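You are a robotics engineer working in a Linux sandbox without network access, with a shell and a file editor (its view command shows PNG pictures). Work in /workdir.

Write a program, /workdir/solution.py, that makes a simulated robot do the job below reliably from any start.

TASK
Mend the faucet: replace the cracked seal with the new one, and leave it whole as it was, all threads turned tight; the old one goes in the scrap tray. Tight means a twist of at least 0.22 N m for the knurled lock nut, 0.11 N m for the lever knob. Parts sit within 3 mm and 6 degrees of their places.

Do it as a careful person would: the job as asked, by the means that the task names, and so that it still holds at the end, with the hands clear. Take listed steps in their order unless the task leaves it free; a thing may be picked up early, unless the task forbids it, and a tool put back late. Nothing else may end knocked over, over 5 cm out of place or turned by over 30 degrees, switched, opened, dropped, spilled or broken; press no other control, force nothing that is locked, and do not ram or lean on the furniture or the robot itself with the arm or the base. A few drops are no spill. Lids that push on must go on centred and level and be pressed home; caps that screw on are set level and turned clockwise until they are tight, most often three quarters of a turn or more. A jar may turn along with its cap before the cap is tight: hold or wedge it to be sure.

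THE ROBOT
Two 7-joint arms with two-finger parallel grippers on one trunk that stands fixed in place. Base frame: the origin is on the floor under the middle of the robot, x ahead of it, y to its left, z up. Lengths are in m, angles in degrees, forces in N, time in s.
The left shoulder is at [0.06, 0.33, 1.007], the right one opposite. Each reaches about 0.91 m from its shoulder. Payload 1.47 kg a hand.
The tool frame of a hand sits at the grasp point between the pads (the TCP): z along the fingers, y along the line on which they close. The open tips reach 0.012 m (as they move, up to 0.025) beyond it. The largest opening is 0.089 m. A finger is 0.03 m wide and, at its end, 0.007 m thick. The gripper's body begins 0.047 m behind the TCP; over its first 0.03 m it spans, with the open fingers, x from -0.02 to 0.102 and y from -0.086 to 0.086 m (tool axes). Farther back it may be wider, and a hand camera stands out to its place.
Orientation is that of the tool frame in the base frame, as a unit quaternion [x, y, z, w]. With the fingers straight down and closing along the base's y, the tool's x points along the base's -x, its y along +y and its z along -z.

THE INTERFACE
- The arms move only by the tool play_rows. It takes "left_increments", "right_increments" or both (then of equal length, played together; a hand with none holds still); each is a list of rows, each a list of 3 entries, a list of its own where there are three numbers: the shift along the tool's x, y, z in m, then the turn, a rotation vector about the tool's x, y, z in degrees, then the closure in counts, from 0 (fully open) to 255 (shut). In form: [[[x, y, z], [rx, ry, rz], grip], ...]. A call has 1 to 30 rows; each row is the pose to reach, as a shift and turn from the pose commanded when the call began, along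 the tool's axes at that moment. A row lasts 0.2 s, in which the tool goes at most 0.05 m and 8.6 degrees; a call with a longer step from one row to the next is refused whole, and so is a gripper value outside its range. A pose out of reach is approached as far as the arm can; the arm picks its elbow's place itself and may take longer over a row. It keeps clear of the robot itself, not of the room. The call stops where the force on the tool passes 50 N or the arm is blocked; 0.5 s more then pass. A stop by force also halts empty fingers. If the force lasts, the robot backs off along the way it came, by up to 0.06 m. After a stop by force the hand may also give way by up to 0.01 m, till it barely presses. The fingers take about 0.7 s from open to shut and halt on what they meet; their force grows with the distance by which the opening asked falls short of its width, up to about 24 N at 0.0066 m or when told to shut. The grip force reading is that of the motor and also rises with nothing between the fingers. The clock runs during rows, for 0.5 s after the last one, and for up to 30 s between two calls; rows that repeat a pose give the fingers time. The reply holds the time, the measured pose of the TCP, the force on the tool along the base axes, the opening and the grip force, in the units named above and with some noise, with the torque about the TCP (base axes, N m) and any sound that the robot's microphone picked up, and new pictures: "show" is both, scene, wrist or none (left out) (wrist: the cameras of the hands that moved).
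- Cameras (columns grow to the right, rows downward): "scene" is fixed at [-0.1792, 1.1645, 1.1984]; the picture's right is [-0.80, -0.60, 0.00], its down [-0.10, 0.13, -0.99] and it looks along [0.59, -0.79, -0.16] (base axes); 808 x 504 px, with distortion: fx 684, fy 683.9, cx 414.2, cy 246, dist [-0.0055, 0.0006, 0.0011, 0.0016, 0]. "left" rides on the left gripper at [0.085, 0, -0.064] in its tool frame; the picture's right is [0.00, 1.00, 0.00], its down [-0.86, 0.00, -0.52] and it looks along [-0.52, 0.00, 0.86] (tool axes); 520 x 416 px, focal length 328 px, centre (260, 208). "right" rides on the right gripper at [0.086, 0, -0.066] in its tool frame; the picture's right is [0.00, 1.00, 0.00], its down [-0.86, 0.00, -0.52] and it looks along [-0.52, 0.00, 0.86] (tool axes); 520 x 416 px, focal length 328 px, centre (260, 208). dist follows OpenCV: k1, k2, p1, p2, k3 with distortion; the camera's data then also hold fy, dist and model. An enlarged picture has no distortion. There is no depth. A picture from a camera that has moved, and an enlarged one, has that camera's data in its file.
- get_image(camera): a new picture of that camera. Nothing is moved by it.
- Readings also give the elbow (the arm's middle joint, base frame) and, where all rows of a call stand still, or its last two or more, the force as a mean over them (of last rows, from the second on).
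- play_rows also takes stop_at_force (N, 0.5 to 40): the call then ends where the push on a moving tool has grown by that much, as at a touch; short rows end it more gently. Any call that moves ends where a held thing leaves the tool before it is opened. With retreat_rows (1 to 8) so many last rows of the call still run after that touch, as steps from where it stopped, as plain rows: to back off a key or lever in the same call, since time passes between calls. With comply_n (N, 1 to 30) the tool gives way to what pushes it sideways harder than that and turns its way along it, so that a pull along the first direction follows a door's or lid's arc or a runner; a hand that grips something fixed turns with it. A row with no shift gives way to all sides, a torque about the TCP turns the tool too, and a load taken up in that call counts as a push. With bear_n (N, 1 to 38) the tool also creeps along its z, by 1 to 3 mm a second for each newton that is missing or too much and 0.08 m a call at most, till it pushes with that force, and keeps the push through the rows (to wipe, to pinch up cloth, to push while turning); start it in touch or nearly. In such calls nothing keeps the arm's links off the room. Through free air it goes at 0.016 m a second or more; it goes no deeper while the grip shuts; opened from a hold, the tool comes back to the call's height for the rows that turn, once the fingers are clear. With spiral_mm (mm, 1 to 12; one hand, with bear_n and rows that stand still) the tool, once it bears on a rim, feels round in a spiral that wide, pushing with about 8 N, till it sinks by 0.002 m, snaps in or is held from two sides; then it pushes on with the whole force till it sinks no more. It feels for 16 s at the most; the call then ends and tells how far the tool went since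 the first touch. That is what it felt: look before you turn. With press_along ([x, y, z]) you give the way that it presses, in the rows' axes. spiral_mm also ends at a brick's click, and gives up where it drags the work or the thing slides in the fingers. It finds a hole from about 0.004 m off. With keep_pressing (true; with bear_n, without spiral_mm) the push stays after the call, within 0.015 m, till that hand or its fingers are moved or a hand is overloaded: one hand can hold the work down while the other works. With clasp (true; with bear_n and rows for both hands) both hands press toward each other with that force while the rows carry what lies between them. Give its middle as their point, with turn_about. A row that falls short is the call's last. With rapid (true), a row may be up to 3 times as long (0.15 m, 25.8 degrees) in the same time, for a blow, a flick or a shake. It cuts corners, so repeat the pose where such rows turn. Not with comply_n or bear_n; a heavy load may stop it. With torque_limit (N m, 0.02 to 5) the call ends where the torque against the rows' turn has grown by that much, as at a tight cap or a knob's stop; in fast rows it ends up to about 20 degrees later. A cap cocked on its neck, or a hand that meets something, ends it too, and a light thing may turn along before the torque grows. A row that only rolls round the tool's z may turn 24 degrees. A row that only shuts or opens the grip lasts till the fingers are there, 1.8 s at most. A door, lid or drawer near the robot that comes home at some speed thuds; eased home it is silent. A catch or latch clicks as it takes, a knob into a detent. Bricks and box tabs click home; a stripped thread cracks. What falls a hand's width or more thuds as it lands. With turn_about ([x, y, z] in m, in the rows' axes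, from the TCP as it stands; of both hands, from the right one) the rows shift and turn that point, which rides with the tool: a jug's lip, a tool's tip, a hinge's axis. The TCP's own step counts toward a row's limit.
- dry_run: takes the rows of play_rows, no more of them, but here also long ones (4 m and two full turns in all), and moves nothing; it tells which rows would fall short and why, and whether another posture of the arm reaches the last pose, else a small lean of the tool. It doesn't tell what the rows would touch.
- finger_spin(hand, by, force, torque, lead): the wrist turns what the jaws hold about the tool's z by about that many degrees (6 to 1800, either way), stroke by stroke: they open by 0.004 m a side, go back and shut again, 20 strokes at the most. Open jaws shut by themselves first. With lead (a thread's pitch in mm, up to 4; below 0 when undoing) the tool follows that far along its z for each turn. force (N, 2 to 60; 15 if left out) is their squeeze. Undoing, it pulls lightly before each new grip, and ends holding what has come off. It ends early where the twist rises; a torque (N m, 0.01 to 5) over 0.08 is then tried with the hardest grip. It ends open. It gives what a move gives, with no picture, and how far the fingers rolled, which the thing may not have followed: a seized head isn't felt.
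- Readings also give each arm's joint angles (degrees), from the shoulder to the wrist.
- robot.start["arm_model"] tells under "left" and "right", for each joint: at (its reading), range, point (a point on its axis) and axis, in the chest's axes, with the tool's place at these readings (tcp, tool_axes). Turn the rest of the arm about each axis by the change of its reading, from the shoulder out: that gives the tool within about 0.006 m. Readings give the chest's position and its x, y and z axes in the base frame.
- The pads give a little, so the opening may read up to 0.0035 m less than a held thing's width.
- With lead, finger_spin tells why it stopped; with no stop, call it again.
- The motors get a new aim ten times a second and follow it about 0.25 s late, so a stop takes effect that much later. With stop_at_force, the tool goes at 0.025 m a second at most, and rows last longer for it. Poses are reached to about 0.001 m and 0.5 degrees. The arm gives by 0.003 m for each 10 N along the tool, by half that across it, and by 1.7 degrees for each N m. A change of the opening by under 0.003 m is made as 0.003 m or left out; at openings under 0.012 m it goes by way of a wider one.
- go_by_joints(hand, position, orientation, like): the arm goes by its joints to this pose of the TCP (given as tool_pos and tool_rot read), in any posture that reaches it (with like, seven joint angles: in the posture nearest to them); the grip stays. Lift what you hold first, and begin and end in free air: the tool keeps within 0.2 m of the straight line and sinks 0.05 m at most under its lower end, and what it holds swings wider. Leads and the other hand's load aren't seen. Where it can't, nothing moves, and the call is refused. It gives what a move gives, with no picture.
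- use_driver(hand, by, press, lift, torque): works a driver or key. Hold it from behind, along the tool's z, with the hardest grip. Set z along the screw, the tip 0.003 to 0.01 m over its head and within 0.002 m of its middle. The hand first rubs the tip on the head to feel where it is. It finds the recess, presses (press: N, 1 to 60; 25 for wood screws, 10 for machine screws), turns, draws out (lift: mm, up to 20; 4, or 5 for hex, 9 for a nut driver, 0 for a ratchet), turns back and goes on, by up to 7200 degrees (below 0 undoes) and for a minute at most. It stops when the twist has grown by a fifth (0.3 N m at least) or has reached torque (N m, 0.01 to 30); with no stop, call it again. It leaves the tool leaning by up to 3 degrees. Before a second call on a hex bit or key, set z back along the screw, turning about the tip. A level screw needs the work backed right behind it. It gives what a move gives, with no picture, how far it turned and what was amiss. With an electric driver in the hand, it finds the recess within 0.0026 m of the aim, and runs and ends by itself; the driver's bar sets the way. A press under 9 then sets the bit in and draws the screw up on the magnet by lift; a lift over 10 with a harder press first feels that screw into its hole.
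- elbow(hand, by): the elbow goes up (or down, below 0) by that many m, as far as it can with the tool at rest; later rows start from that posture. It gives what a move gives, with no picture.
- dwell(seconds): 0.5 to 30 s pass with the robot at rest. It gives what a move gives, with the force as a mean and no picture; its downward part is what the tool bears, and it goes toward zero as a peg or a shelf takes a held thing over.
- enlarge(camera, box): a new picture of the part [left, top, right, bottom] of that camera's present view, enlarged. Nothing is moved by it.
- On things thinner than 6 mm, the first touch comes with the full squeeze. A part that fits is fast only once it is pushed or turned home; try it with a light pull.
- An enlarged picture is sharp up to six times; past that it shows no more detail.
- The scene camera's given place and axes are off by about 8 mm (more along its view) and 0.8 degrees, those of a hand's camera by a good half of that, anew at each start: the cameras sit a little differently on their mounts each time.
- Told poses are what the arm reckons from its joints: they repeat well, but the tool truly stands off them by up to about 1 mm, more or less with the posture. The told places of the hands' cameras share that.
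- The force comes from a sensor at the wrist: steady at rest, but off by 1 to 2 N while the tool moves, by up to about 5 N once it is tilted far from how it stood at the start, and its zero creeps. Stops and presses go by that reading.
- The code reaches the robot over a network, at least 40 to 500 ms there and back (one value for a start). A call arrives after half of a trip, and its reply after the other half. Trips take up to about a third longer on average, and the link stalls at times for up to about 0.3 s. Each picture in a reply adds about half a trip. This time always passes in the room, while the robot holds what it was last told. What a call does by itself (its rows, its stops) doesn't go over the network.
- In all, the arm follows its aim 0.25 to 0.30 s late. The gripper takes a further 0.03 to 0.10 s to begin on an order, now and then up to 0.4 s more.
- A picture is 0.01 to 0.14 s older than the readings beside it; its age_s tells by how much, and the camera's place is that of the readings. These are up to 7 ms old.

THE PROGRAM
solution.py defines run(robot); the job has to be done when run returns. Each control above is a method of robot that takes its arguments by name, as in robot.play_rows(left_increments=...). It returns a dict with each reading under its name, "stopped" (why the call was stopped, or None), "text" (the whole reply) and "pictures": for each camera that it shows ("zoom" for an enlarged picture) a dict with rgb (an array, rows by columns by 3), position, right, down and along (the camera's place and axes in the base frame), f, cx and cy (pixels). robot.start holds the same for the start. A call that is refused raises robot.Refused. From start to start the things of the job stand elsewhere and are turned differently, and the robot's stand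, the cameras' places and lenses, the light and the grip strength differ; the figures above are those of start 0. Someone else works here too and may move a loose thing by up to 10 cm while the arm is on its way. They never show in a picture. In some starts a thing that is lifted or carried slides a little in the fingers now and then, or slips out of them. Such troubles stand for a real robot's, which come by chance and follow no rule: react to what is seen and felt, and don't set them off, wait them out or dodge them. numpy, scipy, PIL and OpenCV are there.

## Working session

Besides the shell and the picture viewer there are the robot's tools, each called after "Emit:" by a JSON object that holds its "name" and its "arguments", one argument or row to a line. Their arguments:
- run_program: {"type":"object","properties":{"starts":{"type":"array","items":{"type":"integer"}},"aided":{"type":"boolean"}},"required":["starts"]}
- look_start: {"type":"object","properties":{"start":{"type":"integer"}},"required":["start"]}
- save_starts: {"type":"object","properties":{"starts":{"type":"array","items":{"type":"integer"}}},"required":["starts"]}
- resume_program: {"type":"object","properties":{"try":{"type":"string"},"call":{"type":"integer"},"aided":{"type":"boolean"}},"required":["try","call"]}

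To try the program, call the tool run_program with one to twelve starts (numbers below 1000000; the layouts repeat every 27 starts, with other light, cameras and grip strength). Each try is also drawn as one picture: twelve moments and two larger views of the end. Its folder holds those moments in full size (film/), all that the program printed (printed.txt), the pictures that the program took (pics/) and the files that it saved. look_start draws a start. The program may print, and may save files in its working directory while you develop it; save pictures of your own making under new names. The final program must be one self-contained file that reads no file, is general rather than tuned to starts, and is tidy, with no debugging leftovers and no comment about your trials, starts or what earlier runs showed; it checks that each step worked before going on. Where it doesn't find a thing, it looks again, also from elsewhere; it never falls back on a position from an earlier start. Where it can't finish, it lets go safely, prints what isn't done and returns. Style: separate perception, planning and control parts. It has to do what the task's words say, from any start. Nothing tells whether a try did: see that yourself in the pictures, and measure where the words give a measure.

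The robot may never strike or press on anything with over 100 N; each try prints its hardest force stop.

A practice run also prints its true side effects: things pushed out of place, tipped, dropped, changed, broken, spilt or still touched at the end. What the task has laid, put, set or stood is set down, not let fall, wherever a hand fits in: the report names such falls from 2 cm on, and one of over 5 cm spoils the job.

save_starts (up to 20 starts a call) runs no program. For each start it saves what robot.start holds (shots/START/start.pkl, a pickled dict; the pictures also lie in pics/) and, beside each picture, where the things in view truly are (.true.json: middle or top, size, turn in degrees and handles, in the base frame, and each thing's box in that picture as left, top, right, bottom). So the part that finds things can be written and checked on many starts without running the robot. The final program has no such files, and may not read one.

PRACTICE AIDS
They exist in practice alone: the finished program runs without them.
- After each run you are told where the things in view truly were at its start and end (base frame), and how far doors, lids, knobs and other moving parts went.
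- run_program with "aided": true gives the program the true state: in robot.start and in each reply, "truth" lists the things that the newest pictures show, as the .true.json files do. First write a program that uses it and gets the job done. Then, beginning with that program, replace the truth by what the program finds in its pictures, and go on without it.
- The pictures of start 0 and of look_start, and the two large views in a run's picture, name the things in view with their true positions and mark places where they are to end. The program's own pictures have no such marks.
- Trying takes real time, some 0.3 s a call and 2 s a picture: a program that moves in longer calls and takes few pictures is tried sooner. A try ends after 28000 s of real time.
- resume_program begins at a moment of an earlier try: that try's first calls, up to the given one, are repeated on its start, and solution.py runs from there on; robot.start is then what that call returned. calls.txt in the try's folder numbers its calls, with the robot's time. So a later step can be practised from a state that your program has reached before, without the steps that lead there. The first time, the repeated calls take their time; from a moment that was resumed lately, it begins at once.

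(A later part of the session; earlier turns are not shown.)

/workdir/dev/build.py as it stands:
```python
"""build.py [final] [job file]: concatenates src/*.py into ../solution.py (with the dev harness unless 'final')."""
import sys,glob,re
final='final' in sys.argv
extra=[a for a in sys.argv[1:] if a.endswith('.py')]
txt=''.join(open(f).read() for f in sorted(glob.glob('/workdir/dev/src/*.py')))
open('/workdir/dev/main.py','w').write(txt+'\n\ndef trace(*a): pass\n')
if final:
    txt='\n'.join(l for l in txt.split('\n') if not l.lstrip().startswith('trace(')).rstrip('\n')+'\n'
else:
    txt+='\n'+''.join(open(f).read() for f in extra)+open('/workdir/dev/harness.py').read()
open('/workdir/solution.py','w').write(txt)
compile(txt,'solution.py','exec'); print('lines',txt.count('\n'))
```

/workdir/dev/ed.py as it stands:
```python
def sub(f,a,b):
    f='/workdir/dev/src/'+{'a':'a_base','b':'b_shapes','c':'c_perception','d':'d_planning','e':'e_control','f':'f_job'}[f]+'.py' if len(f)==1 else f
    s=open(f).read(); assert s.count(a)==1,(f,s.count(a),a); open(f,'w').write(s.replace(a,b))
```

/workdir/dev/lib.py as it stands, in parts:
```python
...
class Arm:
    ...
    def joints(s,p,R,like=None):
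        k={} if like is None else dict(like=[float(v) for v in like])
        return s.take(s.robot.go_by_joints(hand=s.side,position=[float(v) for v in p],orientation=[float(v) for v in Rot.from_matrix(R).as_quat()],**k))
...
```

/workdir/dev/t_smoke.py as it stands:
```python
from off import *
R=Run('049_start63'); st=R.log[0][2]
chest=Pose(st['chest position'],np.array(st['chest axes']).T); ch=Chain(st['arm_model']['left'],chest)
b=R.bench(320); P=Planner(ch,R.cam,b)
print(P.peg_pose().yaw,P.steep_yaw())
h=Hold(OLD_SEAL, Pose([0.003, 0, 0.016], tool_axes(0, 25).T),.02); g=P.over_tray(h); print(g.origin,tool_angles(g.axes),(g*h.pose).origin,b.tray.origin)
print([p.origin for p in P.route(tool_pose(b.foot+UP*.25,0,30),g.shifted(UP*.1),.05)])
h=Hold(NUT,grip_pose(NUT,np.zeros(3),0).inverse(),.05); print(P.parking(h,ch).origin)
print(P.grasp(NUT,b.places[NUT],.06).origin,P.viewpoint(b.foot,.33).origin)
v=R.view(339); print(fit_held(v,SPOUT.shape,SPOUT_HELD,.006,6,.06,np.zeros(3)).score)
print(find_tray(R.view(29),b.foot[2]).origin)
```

```bash
cd /workdir/dev; cat src/d_planning.py src/e_control.py
```

```text
# =============================================================================
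# Planning
# =============================================================================

class Chain:
    """Kinematics of one arm, for many poses at once."""

    def __init__(self, model, chest):
        self.rest = np.array(model["at"], float)
        self.limits = np.array(model["range"], float)
        self.points = chest.to_world(model["point"])
        self.directions = unit(model["axis"]) @ chest.axes.T
        self.tcp = chest.to_world(model["tcp"])
        self.axes = chest.axes @ Rotation.from_matrix(np.array(model["tool_axes"]).T).as_matrix()
        self.shoulder = self.points[0]
        self.sense = np.sign(self.directions[0, 2])

    def waiting_pose(self):
        """Where the hand is out of the other one's way."""
        side = np.sign(self.shoulder[1])
        return tool_pose(self.shoulder + [0.36, 0.25 * side, 0.12], 35 * side)

    def forward(self, joints):
        rotation, shift = np.tile(np.eye(3), (len(joints), 1, 1)), np.zeros((len(joints), 3))
        points, directions = [], []
        for i in range(7):
            point, direction = rotation @ self.points[i] + shift, rotation @ self.directions[i]
            step = Rotation.from_rotvec(direction * (joints[:, [i]] - self.rest[i]), degrees=True).as_matrix()
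            rotation, shift = step @ rotation, np.einsum("nij,nj->ni", step, shift - point) + point
            points.append(point)
            directions.append(direction)
        return rotation @ self.tcp + shift, rotation @ self.axes, np.stack(points, 1), np.stack(directions, 1)

    def forearm(self, joints):
        """Balls (x, y, z, radius) around the forearm and the wrist's housing."""
        _, _, points, directions = self.forward(joints)
        wrist, back, across = points[:, 5], unit(points[:, 3] - points[:, 5]), directions[:, 5]
        balls = [(length, 0, 0.05) for length in np.arange(0, 0.3, 0.05)]
        balls += [(length, side, 0.04) for length in (0, 0.05) for side in (-0.05, 0.05)]
        return np.stack([np.c_[wrist + length * back + side * across, np.full(len(joints), radius)]
                         for length, side, radius in balls], 1)

    def outward(self, point):
        """Azimuth of a point as seen from the shoulder."""
        return azimuth(point - self.shoulder)

    def unwound(self, pose):
        """The pose's angles, with the yaw counted the way the wrist can turn to it."""
        angles, outward = tool_angles(pose.axes), self.outward(pose.origin)
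        angles[0] = outward + wrap(angles[0] - outward)
        return angles

    def line(self, begin, end, shares):
        """Poses on the straight way from one pose to another."""
        first, last = self.unwound(begin), self.unwound(end)
        return [Pose(begin.origin + share * (end.origin - begin.origin), tool_axes(*(first + share * (last - first))))
                for share in shares]

    def solve(self, poses):
        """Elbow-up joint angles for each pose, and how many degrees each keeps from trouble (below 0: no use)."""
        origins, axes = np.array([p.origin for p in poses]), np.array([p.axes for p in poses])
        joints = np.array([[self.sense * self.outward(p.origin), 30, 0, 80, 0, 70,
                            self.sense * (self.outward(p.origin) - self.unwound(p)[0])] for p in poses])
        weights = np.array([1, 1, 0.02, 1, 1, 1, 1])
        for _ in range(40):
            tcp, now, points, directions = self.forward(joints)
            error = np.c_[origins - tcp, 0.3 * Rotation.from_matrix(axes @ now.transpose(0, 2, 1)).as_rotvec()]
            jacobian = np.concatenate([np.cross(directions, tcp[:, None] - points), 0.3 * directions], 2)
            jacobian = jacobian.transpose(0, 2, 1) * weights
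            pull = np.linalg.solve(jacobian @ jacobian.transpose(0, 2, 1) + 2e-4 * np.eye(6), error[..., None])
            step = np.degrees(np.einsum("nji,nj->ni", jacobian, pull[..., 0])) * weights
            joints += step * np.minimum(1, 20 / (np.abs(step).max(1, keepdims=True) + 1e-9))
        margin = np.minimum(joints - self.limits[:, 0], self.limits[:, 1] - joints).min(1) - 15
        margin = np.min([margin, joints[:, 5] - 20, joints[:, 3] - 29], axis=0)
        return joints, np.where(np.linalg.norm(error, axis=1) < 5e-4, margin, -99.0)


@dataclass
class Bench:
    """What is known of the work place. `foot` is the point of the table under the faucet's post."""
    foot: np.ndarray
    table: TableMap
    yaw: float = 0.0
    lever_yaw: float = 0.0
    spout_yaw: float = 0.0
    peg: np.ndarray = None
    tray: Pose = None
    places: dict = field(default_factory=dict)

    def on_post(self, height, yaw=0.0):
        return upright(self.foot + UP * height, yaw)

    def is_at_post(self, point):
        return span(point, self.foot) < 0.035

    def is_in_tray(self, point):
        return self.tray is not None and np.abs(self.tray.to_local(point)[:2]).max() < 0.05

    def seat(self, part):
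        return self.on_post(part.seat, {LEVER: self.lever_yaw, SPOUT: self.spout_yaw}.get(part, 0.0))

    def blocks(self, skip=None):
        """What the hand has to keep off: rows of x, y, yaw, half length, half width, rounding and top."""
        faucet = upright(self.foot, self.yaw)
        boxes = [(faucet, 0, 0, 0.075, 0.055, 0, SLAB_TOP), (faucet, 0, 0, 0, 0, 0.019, POST_TOP),
                 (faucet, 0.052, 0, 0.017, 0.078, 0, 0.036), (faucet, -0.052, 0, 0.017, 0.078, 0, 0.036)]
        if self.peg is not None and skip != "peg":
            peg = upright(self.peg, self.yaw)
            boxes += [(peg, 0, 0, 0.035, 0.035, 0, PEG_FOOT), (peg, 0, 0, 0, 0, 0.019, PEG_TOP)]
        if self.tray is not None and skip != "tray":
            boxes += [(self.tray * upright([0, 0, 0], side), 0.053, 0, 0, 0.053, 0.003, TRAY_RIM)
                      for side in range(0, 360, 90)]
        for part, pose in self.places.items():
            if part is not skip:
                boxes.append((pose, 0, 0, 0, 0, part.shape.radius, part.shape.height))
                if part.handle:
                    boxes.append((pose, 0.05 * part.handle, 0, 0.033, 0.009, 0, 0.023))
                if part is SPOUT:
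                    boxes += [(pose, d, 0, 0.01, 0, 0.012, tube_point(d)[2] + 0.015)
                              for d in np.arange(0.04, 0.19, 0.028)]
        return np.array([[*pose.to_world([x, y, 0])[:2], pose.yaw, length, width, rounding, pose.origin[2] + top]
                         for pose, x, y, length, width, rounding, top in boxes])

    def covers(self, points, eye):
        """Whether something known stands on each point, or between it and the eye."""
        rays = points[:, None] + unit(eye - points)[:, None] * np.arange(0, 0.24, 0.008)[:, None]
        return clearance(np.pad(rays, ((0, 0), (0, 0), (0, 1))), self.blocks()) < 0.003


def clearance(balls, blocks):
    """For each set of balls (x, y, z, radius), the least distance from the blocks."""
    offset = balls[..., None, :2] - blocks[:, :2]
    along = heading(blocks[:, 2])
    local = np.stack([(offset * along[:, :2]).sum(-1), offset[..., 1] * along[:, 0] - offset[..., 0] * along[:, 1]], -1)
    beside = np.linalg.norm(np.maximum(np.abs(local) - blocks[:, 3:5], 0), axis=-1) - blocks[:, 5]
    above = balls[..., None, 2] - blocks[:, 6]
    distance = np.hypot(np.maximum(beside, 0), np.maximum(above, 0)) + np.minimum(np.maximum(beside, above), 0)
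    return (distance - balls[..., None, 3]).min((-1, -2))


def crowding(gaps, wanted):
    """The cost of gaps that are smaller than wanted."""
    return np.where(gaps > 0.001, 4 * np.maximum(0, 1 - gaps / wanted) ** 2, np.inf)


def finger_balls(opening):
    tip = tip_reach(opening)
    return np.array([(x, side * (opening / 2 + out), tip - back, radius) for side in (-1, 1) for x in (-0.011, 0, 0.011)
                     for back, out, radius in ((0.004, 0.004, 0.004), (0.012, 0.005, 0.005), (0.024, 0.007, 0.007),
                                               (0.038, 0.008, 0.009), (0.054, 0.013, 0.011))])


def body_balls(opening):
    balls = [(0, side * (0.052 + opening / 4), -0.066, 0.013) for side in (-1, 1)]
    balls += [(0, y, -0.067, 0.02) for y in (-0.035, 0, 0.035)]
    balls += [(x, y, -0.071, 0.02) for x in (0.05, 0.084) for y in (-0.012, 0.012)]
    balls += [(-0.045, y, z, 0.014) for y in (-0.008, 0.008) for z in (-0.091, -0.108)]
    balls += [(-0.005, y, -0.11, 0.042) for y in (-0.02, 0.02)]
    return np.array(balls + [(0, 0, z, 0.052) for z in (-0.16, -0.2, -0.25)])


def part_balls(part):
    """Balls around a part, in its own frame."""
    balls = [(0, 0, part.shape.height / 2, part.shape.radius + 0.002)]
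    if part.handle:
        balls += [(x * part.handle, 0, 0.012, 0.014) for x in (0.035, 0.055, 0.073)]
    if part is SPOUT:
        balls += [(*tube_point(d), 0.014) for d in np.arange(0.04, 0.18, 0.025)] + [(0.18, 0, 0.08, 0.022)]
    return np.array(balls)


def placed(balls, poses):
    return np.array([np.c_[pose.to_world(balls[:, :3]), balls[:, 3]] for pose in poses])


def grip_pose(part, origin, yaw, tilt=0.0, lift=None):
    """The tool pose in which the pads hold a level part, with their lowest corner `lift` over its underside."""
    axes, slope = tool_axes(yaw, tilt), np.tan(np.radians(max(tilt, 1e-3)))
    behind = np.clip(0.002 * (1 / slope - slope), -0.012, PAD_HALF_WIDTH)
    corner = origin + UP * (part.grab if lift is None else lift) - behind * heading(yaw)
    return Pose(corner - axes @ [-PAD_HALF_WIDTH, 0, tip_reach(part.width)], axes)


SPOUT_HELD = tool_pose(tube_point(0.070), 180, 26).inverse()
STEEP, SWEEP_TILT, TIPPING_TILT = 65, 55, 62


@dataclass
class Hold:
    """A part in the jaws: its pose in the tool frame, and how the picture showed it when it was taken."""
    part: Part
    pose: Pose
    width: float
    seen: Fit = None

    def tool_at(self, pose):
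        return pose * self.pose.inverse()


class Planner:
    """Chooses poses and ways for one arm."""

    def __init__(self, chain, camera, bench):
        self.chain, self.camera, self.bench = chain, camera, bench

    def gaps(self, poses, opening, skip=None, hold=None):
        """How far the hand, and what it holds, stays from the things on the bench in each pose."""
        blocks, body = self.bench.blocks(skip), placed(body_balls(opening), poses)
        gaps = np.min([clearance(placed(finger_balls(opening), poses), blocks), clearance(body, blocks) - 0.004,
                       (body[..., 2] - body[..., 3]).min(1) - self.bench.foot[2]], axis=0)
        if hold is not None:
            gaps = np.minimum(gaps, clearance(placed(part_balls(hold.part), [p * hold.pose for p in poses]), blocks))
        return gaps

    def choose(self, poses, costs, gaps=None, rises=(0.0, 0.08), wanted=0.02):
        """The index of the best pose that the arm reaches, also when raised by each of the rises; or None."""
        costs = np.array(costs, float) + [abs(wrap(p.yaw - self.chain.outward(p.origin))) / 150 for p in poses]
        if gaps is not None:
            costs += crowding(gaps, wanted)
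        order = [i for i in np.argsort(costs) if np.isfinite(costs[i])]
        for first in range(0, len(order), 80):
            batch = order[first:first + 80]
            joints, margins = self.chain.solve([poses[i].shifted(UP * rise) for i in batch for rise in rises])
            room = clearance(self.chain.forearm(joints), self.bench.blocks())
            margins, room, shoulder = (values.reshape(len(batch), -1).min(1) for values in (margins, room, joints[:, 1]))
            total = costs[batch] + np.maximum(0, 1 - margins / 12) + 0.7 * (shoulder < 4) + crowding(room, 0.03)
            total[margins <= 0] = np.inf
            if np.isfinite(total.min()):
                return batch[total.argmin()]
        return None

    def _overhang(self, poses):
        """A cost for each pose in which the camera or the hand's back hangs low over what is not known to be bare."""
        points = np.array([p.to_world([[0.1, 0, -0.05], [-0.055, 0, -0.1], [-0.05, 0, -0.18]]) for p in poses])
        low = np.interp(points[..., 2] - self.bench.foot[2], (0.03, 0.06, 0.1, 0.11), (3, 0.5, 0.5, 0))
        return (low * (self.bench.table.room_at(points) == 0)).sum(1)

    def _yaws(self, point, step=15):
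        return self.chain.outward(point) + np.arange(-135, 136, step)

    def viewpoint(self, point, distance, slanted=False):
        """A pose from which the camera looks down on the point from about that far, straight or slanted."""
        tilts = (0, 8, 60, 45) if slanted else (31, 45, 15, 60)
        options = [(self.camera.tool_for(point, distance + more, yaw, tilt), 1.2 * rank + 15 * more)
                   for yaw in self._yaws(point, 30) for rank, tilt in enumerate(tilts)
                   for more in (0, 0.04, 0.08, 0.14)]
        poses, costs = zip(*options)
        best = self.choose(poses, costs + self._overhang(poses), self.gaps(poses, FULL_OPENING) - 0.015, rises=(0.0,))
        return None if best is None else poses[best]

    def grasp(self, part, pose, opening, blocked=()):
        """The tool pose in which to take a lying part, or None: upright if it can be, and unlike the blocked ones."""
        yaws = pose.yaw + np.array(part.sides) if part.sides else self._yaws(pose.origin)
        options = [(grip_pose(part, pose.origin, yaw, tilt), (2 + tilt / 8) * (tilt > 0) + 3 * bool(part.sides and i))
                   for i, yaw in enumerate(yaws) for tilt in (0, 8, 16, 25, 35, 45, 55, STEEP)]
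        poses, costs = zip(*options)
        likeness = [sum(max(0, np.trace(p.axes.T @ other.axes) - 2) for other in blocked) for p in poses]
        costs = costs + self._overhang(poses) + 10 * np.array(likeness)
        best = self.choose(poses, costs, self.gaps(poses, opening, part), wanted=0.012)
        return None if best is None else poses[best]

    def parking(self, hold, taker, keep_off=()):
        """A level pose on a bare place of the table for the held part, where the arm `taker` can take it upright."""
        bench, part = self.bench, hold.part
        spots = bench.table.points[::4, ::4].reshape(-1, 3)
        own, other = (np.linalg.norm((spots - chain.shoulder)[:, :2], axis=1) for chain in (self.chain, taker))
        spots = spots[(bench.table.room_at(spots) > part.shape.radius + 0.012) & (own > 0.42) & (own < 0.76)
                      & (other > 0.42) & (other < 0.66)]
        balls = part_balls(part)
        around = clearance(placed(balls[:1], [Pose(spot) for spot in spots]) * [1, 1, 0, 1], bench.blocks(part))
        costs = 3 * np.maximum(0, 1 - around / 0.05) + 3 * np.maximum(0, 1 - bench.table.room_at(spots) / 0.07) \
            + 6 * np.linalg.norm(spots - bench.foot, axis=1) \
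            + [9 * sum(span(spot, other) < 0.05 for other in keep_off) for spot in spots]
        options = [(pose, costs[i]) for i in np.argsort(costs)[:100] for angle in range(-105, 106, 15)
                   for pose in [upright(spots[i], self.chain.outward(spots[i]) + angle)]
                   if np.all(bench.table.room_at(pose.to_world(balls[:, :3])) > balls[:, 3] + 0.008)]
        if not options:
            return None
        poses, costs = zip(*options)
        tools = [hold.tool_at(pose) for pose in poses]
        later = [grip_pose(part, pose.origin, pose.yaw) for pose in poses]
        gaps = np.min([self.gaps(tools, hold.width + 0.02, part), self.gaps(later, part.width + 0.02, part),
                       clearance(placed(balls, poses) * [1, 1, 0, 1], bench.blocks(part)) - 0.01], axis=0)
        best = self.choose(tools, costs + self._overhang(tools), gaps, wanted=0.025)
        return None if best is None else poses[best]

    def peg_sweep(self, hold):
        """Where the tilted hand begins and ends a sweep that draws the held part's low side over the peg; or None."""
        part, top = hold.part, self.bench.peg + UP * (PEG_TOP + hold.part.hook)
        pivot, length = hold.pose.to_world([0, 0, part.shape.height / 2]), 0.085 if part.handle else part.shape.radius
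        sweeps = [[tool_pose(top + ahead * heading(yaw), yaw, SWEEP_TILT) * Pose(-pivot)
                   for ahead in (0.034 + 0.6 * length, 0.006 - length)] for yaw in self._yaws(top, 10)]
        gaps = np.minimum(*[self.gaps(poses, hold.width, "peg") for poses in zip(*sweeps)])
        ends = self.chain.solve([end for _, end in sweeps])[1]
        best = self.choose([begin for begin, _ in sweeps], np.where(ends > 0, 0, np.inf), gaps)
        return None if best is None else sweeps[best]

    def peg_pose(self):
        """How the spout is to sit on its peg: in the arm's reach, and out of the way."""
        bench, angles = self.bench, np.arange(-90, 91, 10)
        poses = [upright(bench.peg + UP * PEG_FOOT, bench.spout_yaw + angle) for angle in angles]
        tools = [pose * SPOUT_HELD.inverse() for pose in poses]
        tubes = placed(part_balls(SPOUT)[2:], poses)
        loose = np.array([[*pose.origin[:2], 0, 0, 0, 0.09, 9] for pose in bench.places.values()
                          if not bench.is_at_post(pose.origin)] + [[*bench.foot[:2], 0, 0, 0, 0.1, 9]])
        costs = np.abs(angles) / 45 + 60 * np.maximum(0, -clearance(tubes, loose))
        gaps = np.minimum(self.gaps(tools, 0.04, SPOUT), clearance(tubes, bench.blocks(SPOUT)))
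        best = self.choose(tools, costs, gaps, rises=(0.0, 0.2))
        return None if best is None else poses[best]

    def steep_yaw(self):
        """The side from which the steeply tilted hand gets at the seal's seat."""
        seat = self.bench.seat(OLD_SEAL).origin
        yaws = self._yaws(seat, 10)
        poses = [grip_pose(OLD_SEAL, seat, yaw, STEEP) for yaw in yaws]
        costs = [abs(abs(yaw - self.chain.outward(seat)) - 60) / 20 - 0.3 * np.sign(self.chain.outward(seat) - yaw)
                 * self.chain.sense for yaw in yaws]
        gaps = clearance(placed(body_balls(0.06)[-5:], poses), self.bench.blocks(OLD_SEAL))
        best = self.choose(poses, costs, gaps, rises=(0.0, 0.08, 0.17))
        return None if best is None else yaws[best]

    def over_tray(self, hold):
        """The tool pose in which the held seal lies on the middle of the tray's floor."""
        middle, level = self.bench.tray.origin + UP * (TRAY_FLOOR + 0.006), tool_angles(hold.pose.axes.T)[1]
        options = [(tool_pose(middle, yaw, tilt) * Pose(-hold.pose.origin), abs(tilt - level) / 15)
                   for yaw in self._yaws(middle, 10) for tilt in (5, 15, 25, 33, 40, 46)]
        poses, costs = zip(*options)
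        best = self.choose(poses, costs + self._overhang(poses), self.gaps(poses, 0.056, "tray"))
        return None if best is None else poses[best]

    def route(self, begin, end, opening, hold=None):
        """Poses by way of which the hand goes up, across and down, as low as the things on the bench allow."""
        low = max(begin.origin[2], end.origin[2], self.bench.foot[2] + 0.09)
        best, widest = None, -np.inf
        for pull, steepest in ((0.0, 90), (0.06, 90), (0.12, 90), (0.0, 30), (0.0, 0), (0.08, 0)):
            for z in np.arange(low, max(low, self.bench.foot[2] + 0.31) + 0.001, 0.015):
                corners = [Pose(at_height(pose.origin - pull * heading(self.chain.outward(pose.origin)), z),
                                tool_axes(*np.minimum(tool_angles(pose.axes), (180, steepest, 90))))
                           for pose in (begin, end)]
                way = self.chain.line(*corners, np.linspace(0, 1, 19))
                ramps = [ramp for pose, corner in zip((begin, end), corners) if pull or steepest < 90
                         for ramp in self.chain.line(pose, corner, (0.35, 0.7))]
                gap = self.gaps(way + ramps, opening, hold and hold.part, hold).min()
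                if gap <= widest + 0.003:
                    continue
                joints, margins = self.chain.solve(way[::2])
                gap = min(gap, clearance(self.chain.forearm(joints), self.bench.blocks(hold and hold.part)).min())
                if gap > widest + 0.003 and margins.min() > -3:
                    best, widest = corners, gap
                    if gap > 0.015:
                        return [*best, end]
            if widest > 0.004:
                break
        return None if best is None or widest < -0.002 else [*best, end]


# =============================================================================
# Control
# =============================================================================

class Arm:
    """One arm. It keeps track of the commanded pose, so that goals can be given in the base frame."""

    MAX_ROWS = 30

    def __init__(self, robot, side):
        self.robot, self.side = robot, side
        start = robot.start
        chest = Pose(start["chest position"], np.array(start["chest axes"]).T)
        self.chain = Chain(start["arm_model"][side], chest)
        self.grip, self.lost_at = 0, None
        self._read(start)
        self._resync()
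        self.camera = HandCamera(start["pictures"][side], self.pose)

    def _read(self, reply):
        def get(name):
            return reply[f"{self.side}_{name}"]
        self.pose = Pose(get("tool_pos"), Rotation.from_quat(get("tool_rot")).as_matrix())
        self.force, self.torque = np.array(get("force")), np.array(get("torque"))
        self.width, self.squeeze = get("gripper_width"), get("finger_force")
        self.joints = np.array(get("joint angles"))
        self.stop_reason = reply["stopped"] or ""
        if "left the tool" in self.stop_reason:
            self.lost_at = self.pose
        return reply

    def _resync(self):
        self.aim, self.doubt = self.pose, 1.0

    def _blend(self, distance):
        """Corrects the tracked command by the reading; `doubt` is its variance in units of the reading's."""
        self.doubt += 0.02 + (distance / 0.1) ** 2
        gain = self.doubt / (self.doubt + 1)
        miss = np.r_[self.pose.origin - self.aim.origin,
                     Rotation.from_matrix(self.pose.axes @ self.aim.axes.T).as_rotvec(degrees=True)]
        if np.linalg.norm(miss[:3]) > 0.002 or np.linalg.norm(miss[3:]) > 1.5:
            self._resync()
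        else:
            self.aim, self.doubt = self.aim.nudged(gain * miss), gain

    def play(self, path, free=False, **options):
        """Plays poses as rows. Returns whether the move was stopped. `free`: no touch is expected."""
        for first in range(0, len(path), self.MAX_ROWS):
            chunk, home = path[first:first + self.MAX_ROWS], self.aim.inverse()
            rows = [[step.origin.tolist(), Rotation.from_matrix(step.axes).as_rotvec(degrees=True).tolist(), self.grip]
                    for step in (home * pose for pose in chunk)]
            self._read(self.robot.play_rows(**{f"{self.side}_increments": rows}, **options))
            if self.stop_reason:
                self._resync()
                return True
            distance, self.aim = np.linalg.norm(rows[-1][0]), chunk[-1]
            if free and np.linalg.norm(self.force) < 6:
                self._blend(distance)
        return False

    def _rows_needed(self, goal, step, turn_step):
        angles = np.abs(self.chain.unwound(goal) - self.chain.unwound(self.aim))
        return max(np.linalg.norm(goal.origin - self.aim.origin) / step, np.linalg.norm(angles) / turn_step, 1)

    def move(self, goal, step=0.04):
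        """Goes to the goal through free air, starting and ending gently."""
        for _ in range(8):
            if self._rows_needed(goal, 3e-4, 0.25) <= 1:
                return
            count = int(np.ceil(1.5 * self._rows_needed(goal, step, 8))) + 1
            part = min(1.0, 0.97 * self.MAX_ROWS / count) if count > self.MAX_ROWS else 1.0
            count = min(count, self.MAX_ROWS)
            ramp = np.arange(1, count + 1) / count
            stopped = self.play(self.chain.line(self.aim, goal, part * ramp ** 2 * (3 - 2 * ramp)), free=True)
            if stopped and "left the tool" not in self.stop_reason:
                raise Failure(f"the arm was stopped on its way ({self.stop_reason})")
        if self._rows_needed(goal, 0.003, 2) > 1:
            raise Failure("the arm does not reach its goal")

    def feel(self, goal, force, step=0.002):
        """Goes slowly toward the goal until the push grows by `force`. Returns whether it was stopped."""
        count = min(int(np.ceil(self._rows_needed(goal, step, 3))), self.MAX_ROWS)
        return self.play(self.chain.line(self.aim, goal, np.arange(1, count + 1) / count), stop_at_force=force)

    def feel_along(self, shift, force, step=0.002):
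        return self.feel(self.aim.shifted(np.array(shift, float)), force, step)

    def slide_to(self, origin):
        """Goes straight to the place without turning."""
        count = int(span(origin, self.aim.origin) / 0.03) + 3
        self.play([self.aim.shifted((origin - self.aim.origin) * i / count) for i in range(1, count + 1)], free=True)

    def rise_to(self, z):
        if self.aim.origin[2] < z - 0.002:
            self.move(Pose(at_height(self.aim.origin, z), self.aim.axes))

    def roll(self, angle, rise=0.0, step=15, **options):
        """Rolls about the tool's z (clockwise from above when it points down) while it rises."""
        count = int(np.ceil(abs(angle) / step))
        return self.play([Pose(self.aim.origin + UP * rise * i / count, self.aim.axes @ turn("z", angle * i / count))
                          for i in range(1, count + 1)], **options)

    def jaws(self, opening):
        self.grip = int(np.clip(round(255 * (1 - opening / FULL_OPENING)), 0, 255))
        self.play([self.aim] * 2)

    def rest(self, seconds=0.5):
        self._read(self.robot.dwell(seconds=seconds))

    def swing_to(self, goal):
        """Goes to the goal by its joints, ending in the elbow-up posture."""
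        joints, _ = self.chain.solve([goal])
        self._read(self.robot.go_by_joints(hand=self.side, position=goal.origin.tolist(), like=joints[0].tolist(),
                                           orientation=Rotation.from_matrix(goal.axes).as_quat().tolist()))
        self._resync()

    def lift_elbow(self):
        """Brings back the elbow-up posture where the arm has drifted from it."""
        if abs(self.joints[2]) > 40:
            trace('elbow', self.joints)
            self._read(self.robot.elbow(hand=self.side, by=0.3))
            self._blend(0.05)

    def spin(self, angle, lead, torque):
        """Screws on what the jaws hold. Returns how far the fingers rolled."""
        reply = self._read(self.robot.finger_spin(hand=self.side, by=angle, lead=lead * 1000, torque=torque))
        self._resync()
        return abs(reply["fingers rolled"])

    def look(self):
        return self.camera.view(self.robot.get_image(camera=self.side)["pictures"][self.side], self.width)

    def look_at(self, point, radius):
        """An enlarged picture of what lies within `radius` of the point."""
        box = self.camera.box_around(self.pose, point, radius)
        if box is None:
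            return self.look()
        return self.camera.view(self.robot.enlarge(camera=self.side, box=box)["pictures"]["zoom"], self.width)
```

```bash
cd /workdir/dev; python3 build.py final; cd ..; awk 'length>120{print FILENAME": "FNR": "length}' solution.py; grep -n -i "trace\|truth\|pickle\|open(\|debug\|TODO" solution.py; python3 -m pyflakes solution.py 2>&1 | head; python3 -m pycodestyle --max-line-length=120 solution.py 2>&1 | head; python3 - <<'E'
import ast,re,collections
src=open('/workdir/solution.py').read()
t=ast.parse(src)
names=collections.Counter(re.findall(r'[A-Za-z_]\w*',src))
for n in ast.walk(t):
    if isinstance(n,(ast.FunctionDef,ast.ClassDef)) and names[n.name]<2: print('unused def',n.name)
    if isinstance(n,ast.Assign):
        for x in ast.walk(n.targets[0]):
            if isinstance(x,ast.Name) and isinstance(x.ctx,ast.Store) and names[x.id]<2: print('unused',x.id,n.lineno)
            if isinstance(x,ast.Attribute) and isinstance(x.ctx,ast.Store) and names[x.attr]<2: print('unused attr',x.attr,n.lineno)
# locals assigned but never read, unused args
for f in ast.walk(t):
    if isinstance(f,ast.FunctionDef):
        st={x.id for x in ast.walk(f) if isinstance(x,ast.Name) and isinstance(x.ctx,ast.Store)}|{a.arg for a in f.args.args}
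        ld={x.id for x in ast.walk(f) if isinstance(x,ast.Name) and isinstance(x.ctx,ast.Load)}
        d=st-ld-{'_','self'}
        if d: print(f.name,f.lineno,d)
E
grep -n "#" solution.py | grep -v "====\|----"
```

```text
lines 2257
solution.py: 1002: 121
1034:        likeness = [sum(max(0, np.trace(p.axes.T @ other.axes) - 2) for other in blocked) for p in poses]
python3.13: No module named pyflakes
python3.13: No module named pycodestyle
unused def __mul__
29:# Geometry
132:# Shapes of the things
251:LOAD = Shape(ring_section(0, 34, 34))  # encloses any of the small parts
341:SOFT_GRIP = 0.038  # the opening that carries a seal without folding it
345:# Perception
394:        self.error = 0.008  # how far off it may see a near thing
779:# Planning
1135:# Control
1274:# Skills: surveying the bench, and handling the things on it
1277:LEAST_SQUEEZE = 0.6  # jaws that rest with less hold nothing
1405:        self.left_at = Pose(bench.foot)  # where the last part has left the jaws
1406:        self.blocked = []  # the grasps that have failed since the last good one
1686:# The job
1689:TURNS = 6  # of both threads
1690:DRAG = 1.1  # how far the lock nut takes the spout along as it gets tight
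```

```bash
cd /workdir/dev; python3 - <<'E'
from ed import sub
sub('d', """            margins, room, shoulder = (values.reshape(len(batch), -1).min(1) for values in (margins, room, joints[:, 1]))
""", """            margins, room, shoulder = np.reshape([margins, room, joints[:, 1]], (3, len(batch), -1)).min(2)
""")
E
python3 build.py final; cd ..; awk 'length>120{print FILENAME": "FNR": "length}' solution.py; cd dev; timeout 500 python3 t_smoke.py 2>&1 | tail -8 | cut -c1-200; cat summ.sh
```

```text
lines 2257
159.93364899065267 48.35991337619343
[ 0.6361 -0.028   0.7626] [13.7044 25.     -0.    ] [ 0.6454 -0.0257  0.7494] [ 0.6454 -0.0257  0.7404]
[array([0.6707, 0.259 , 0.9904]), array([ 0.6361, -0.028 ,  0.9904]), array([ 0.6361, -0.028 ,  0.8626])]
[0.5027 0.331  0.7404]
[0.5032 0.3292 0.7644] [0.642  0.2886 0.9682]
0.2938191668210431
[ 0.6454 -0.0257  0.7404]
cd /workdir/runs
for d in $1_*; do echo "== $d $(wc -l < $d/calls.txt) $(grep -E '\] yaws' $d/trace.txt | cut -d' ' -f6) $(head -1 $d/printed.txt | cut -c1-90)"; grep -E "^.{0,14}(dropped|swept|spout yaw|enter spout|forms)|SOUND" $d/trace.txt | sed 's/  */ /g' | awk '/spout yaw/{printf "yaw %s; ", $5; next} /enter spout/{printf "e%.0f ", $5*1000; next} /forms/{printf "f:%s ", $5; next} /SOUND/{printf "THUD "; next} {printf "\n  %s\n", substr($0,1,90)}' ; echo; done
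```

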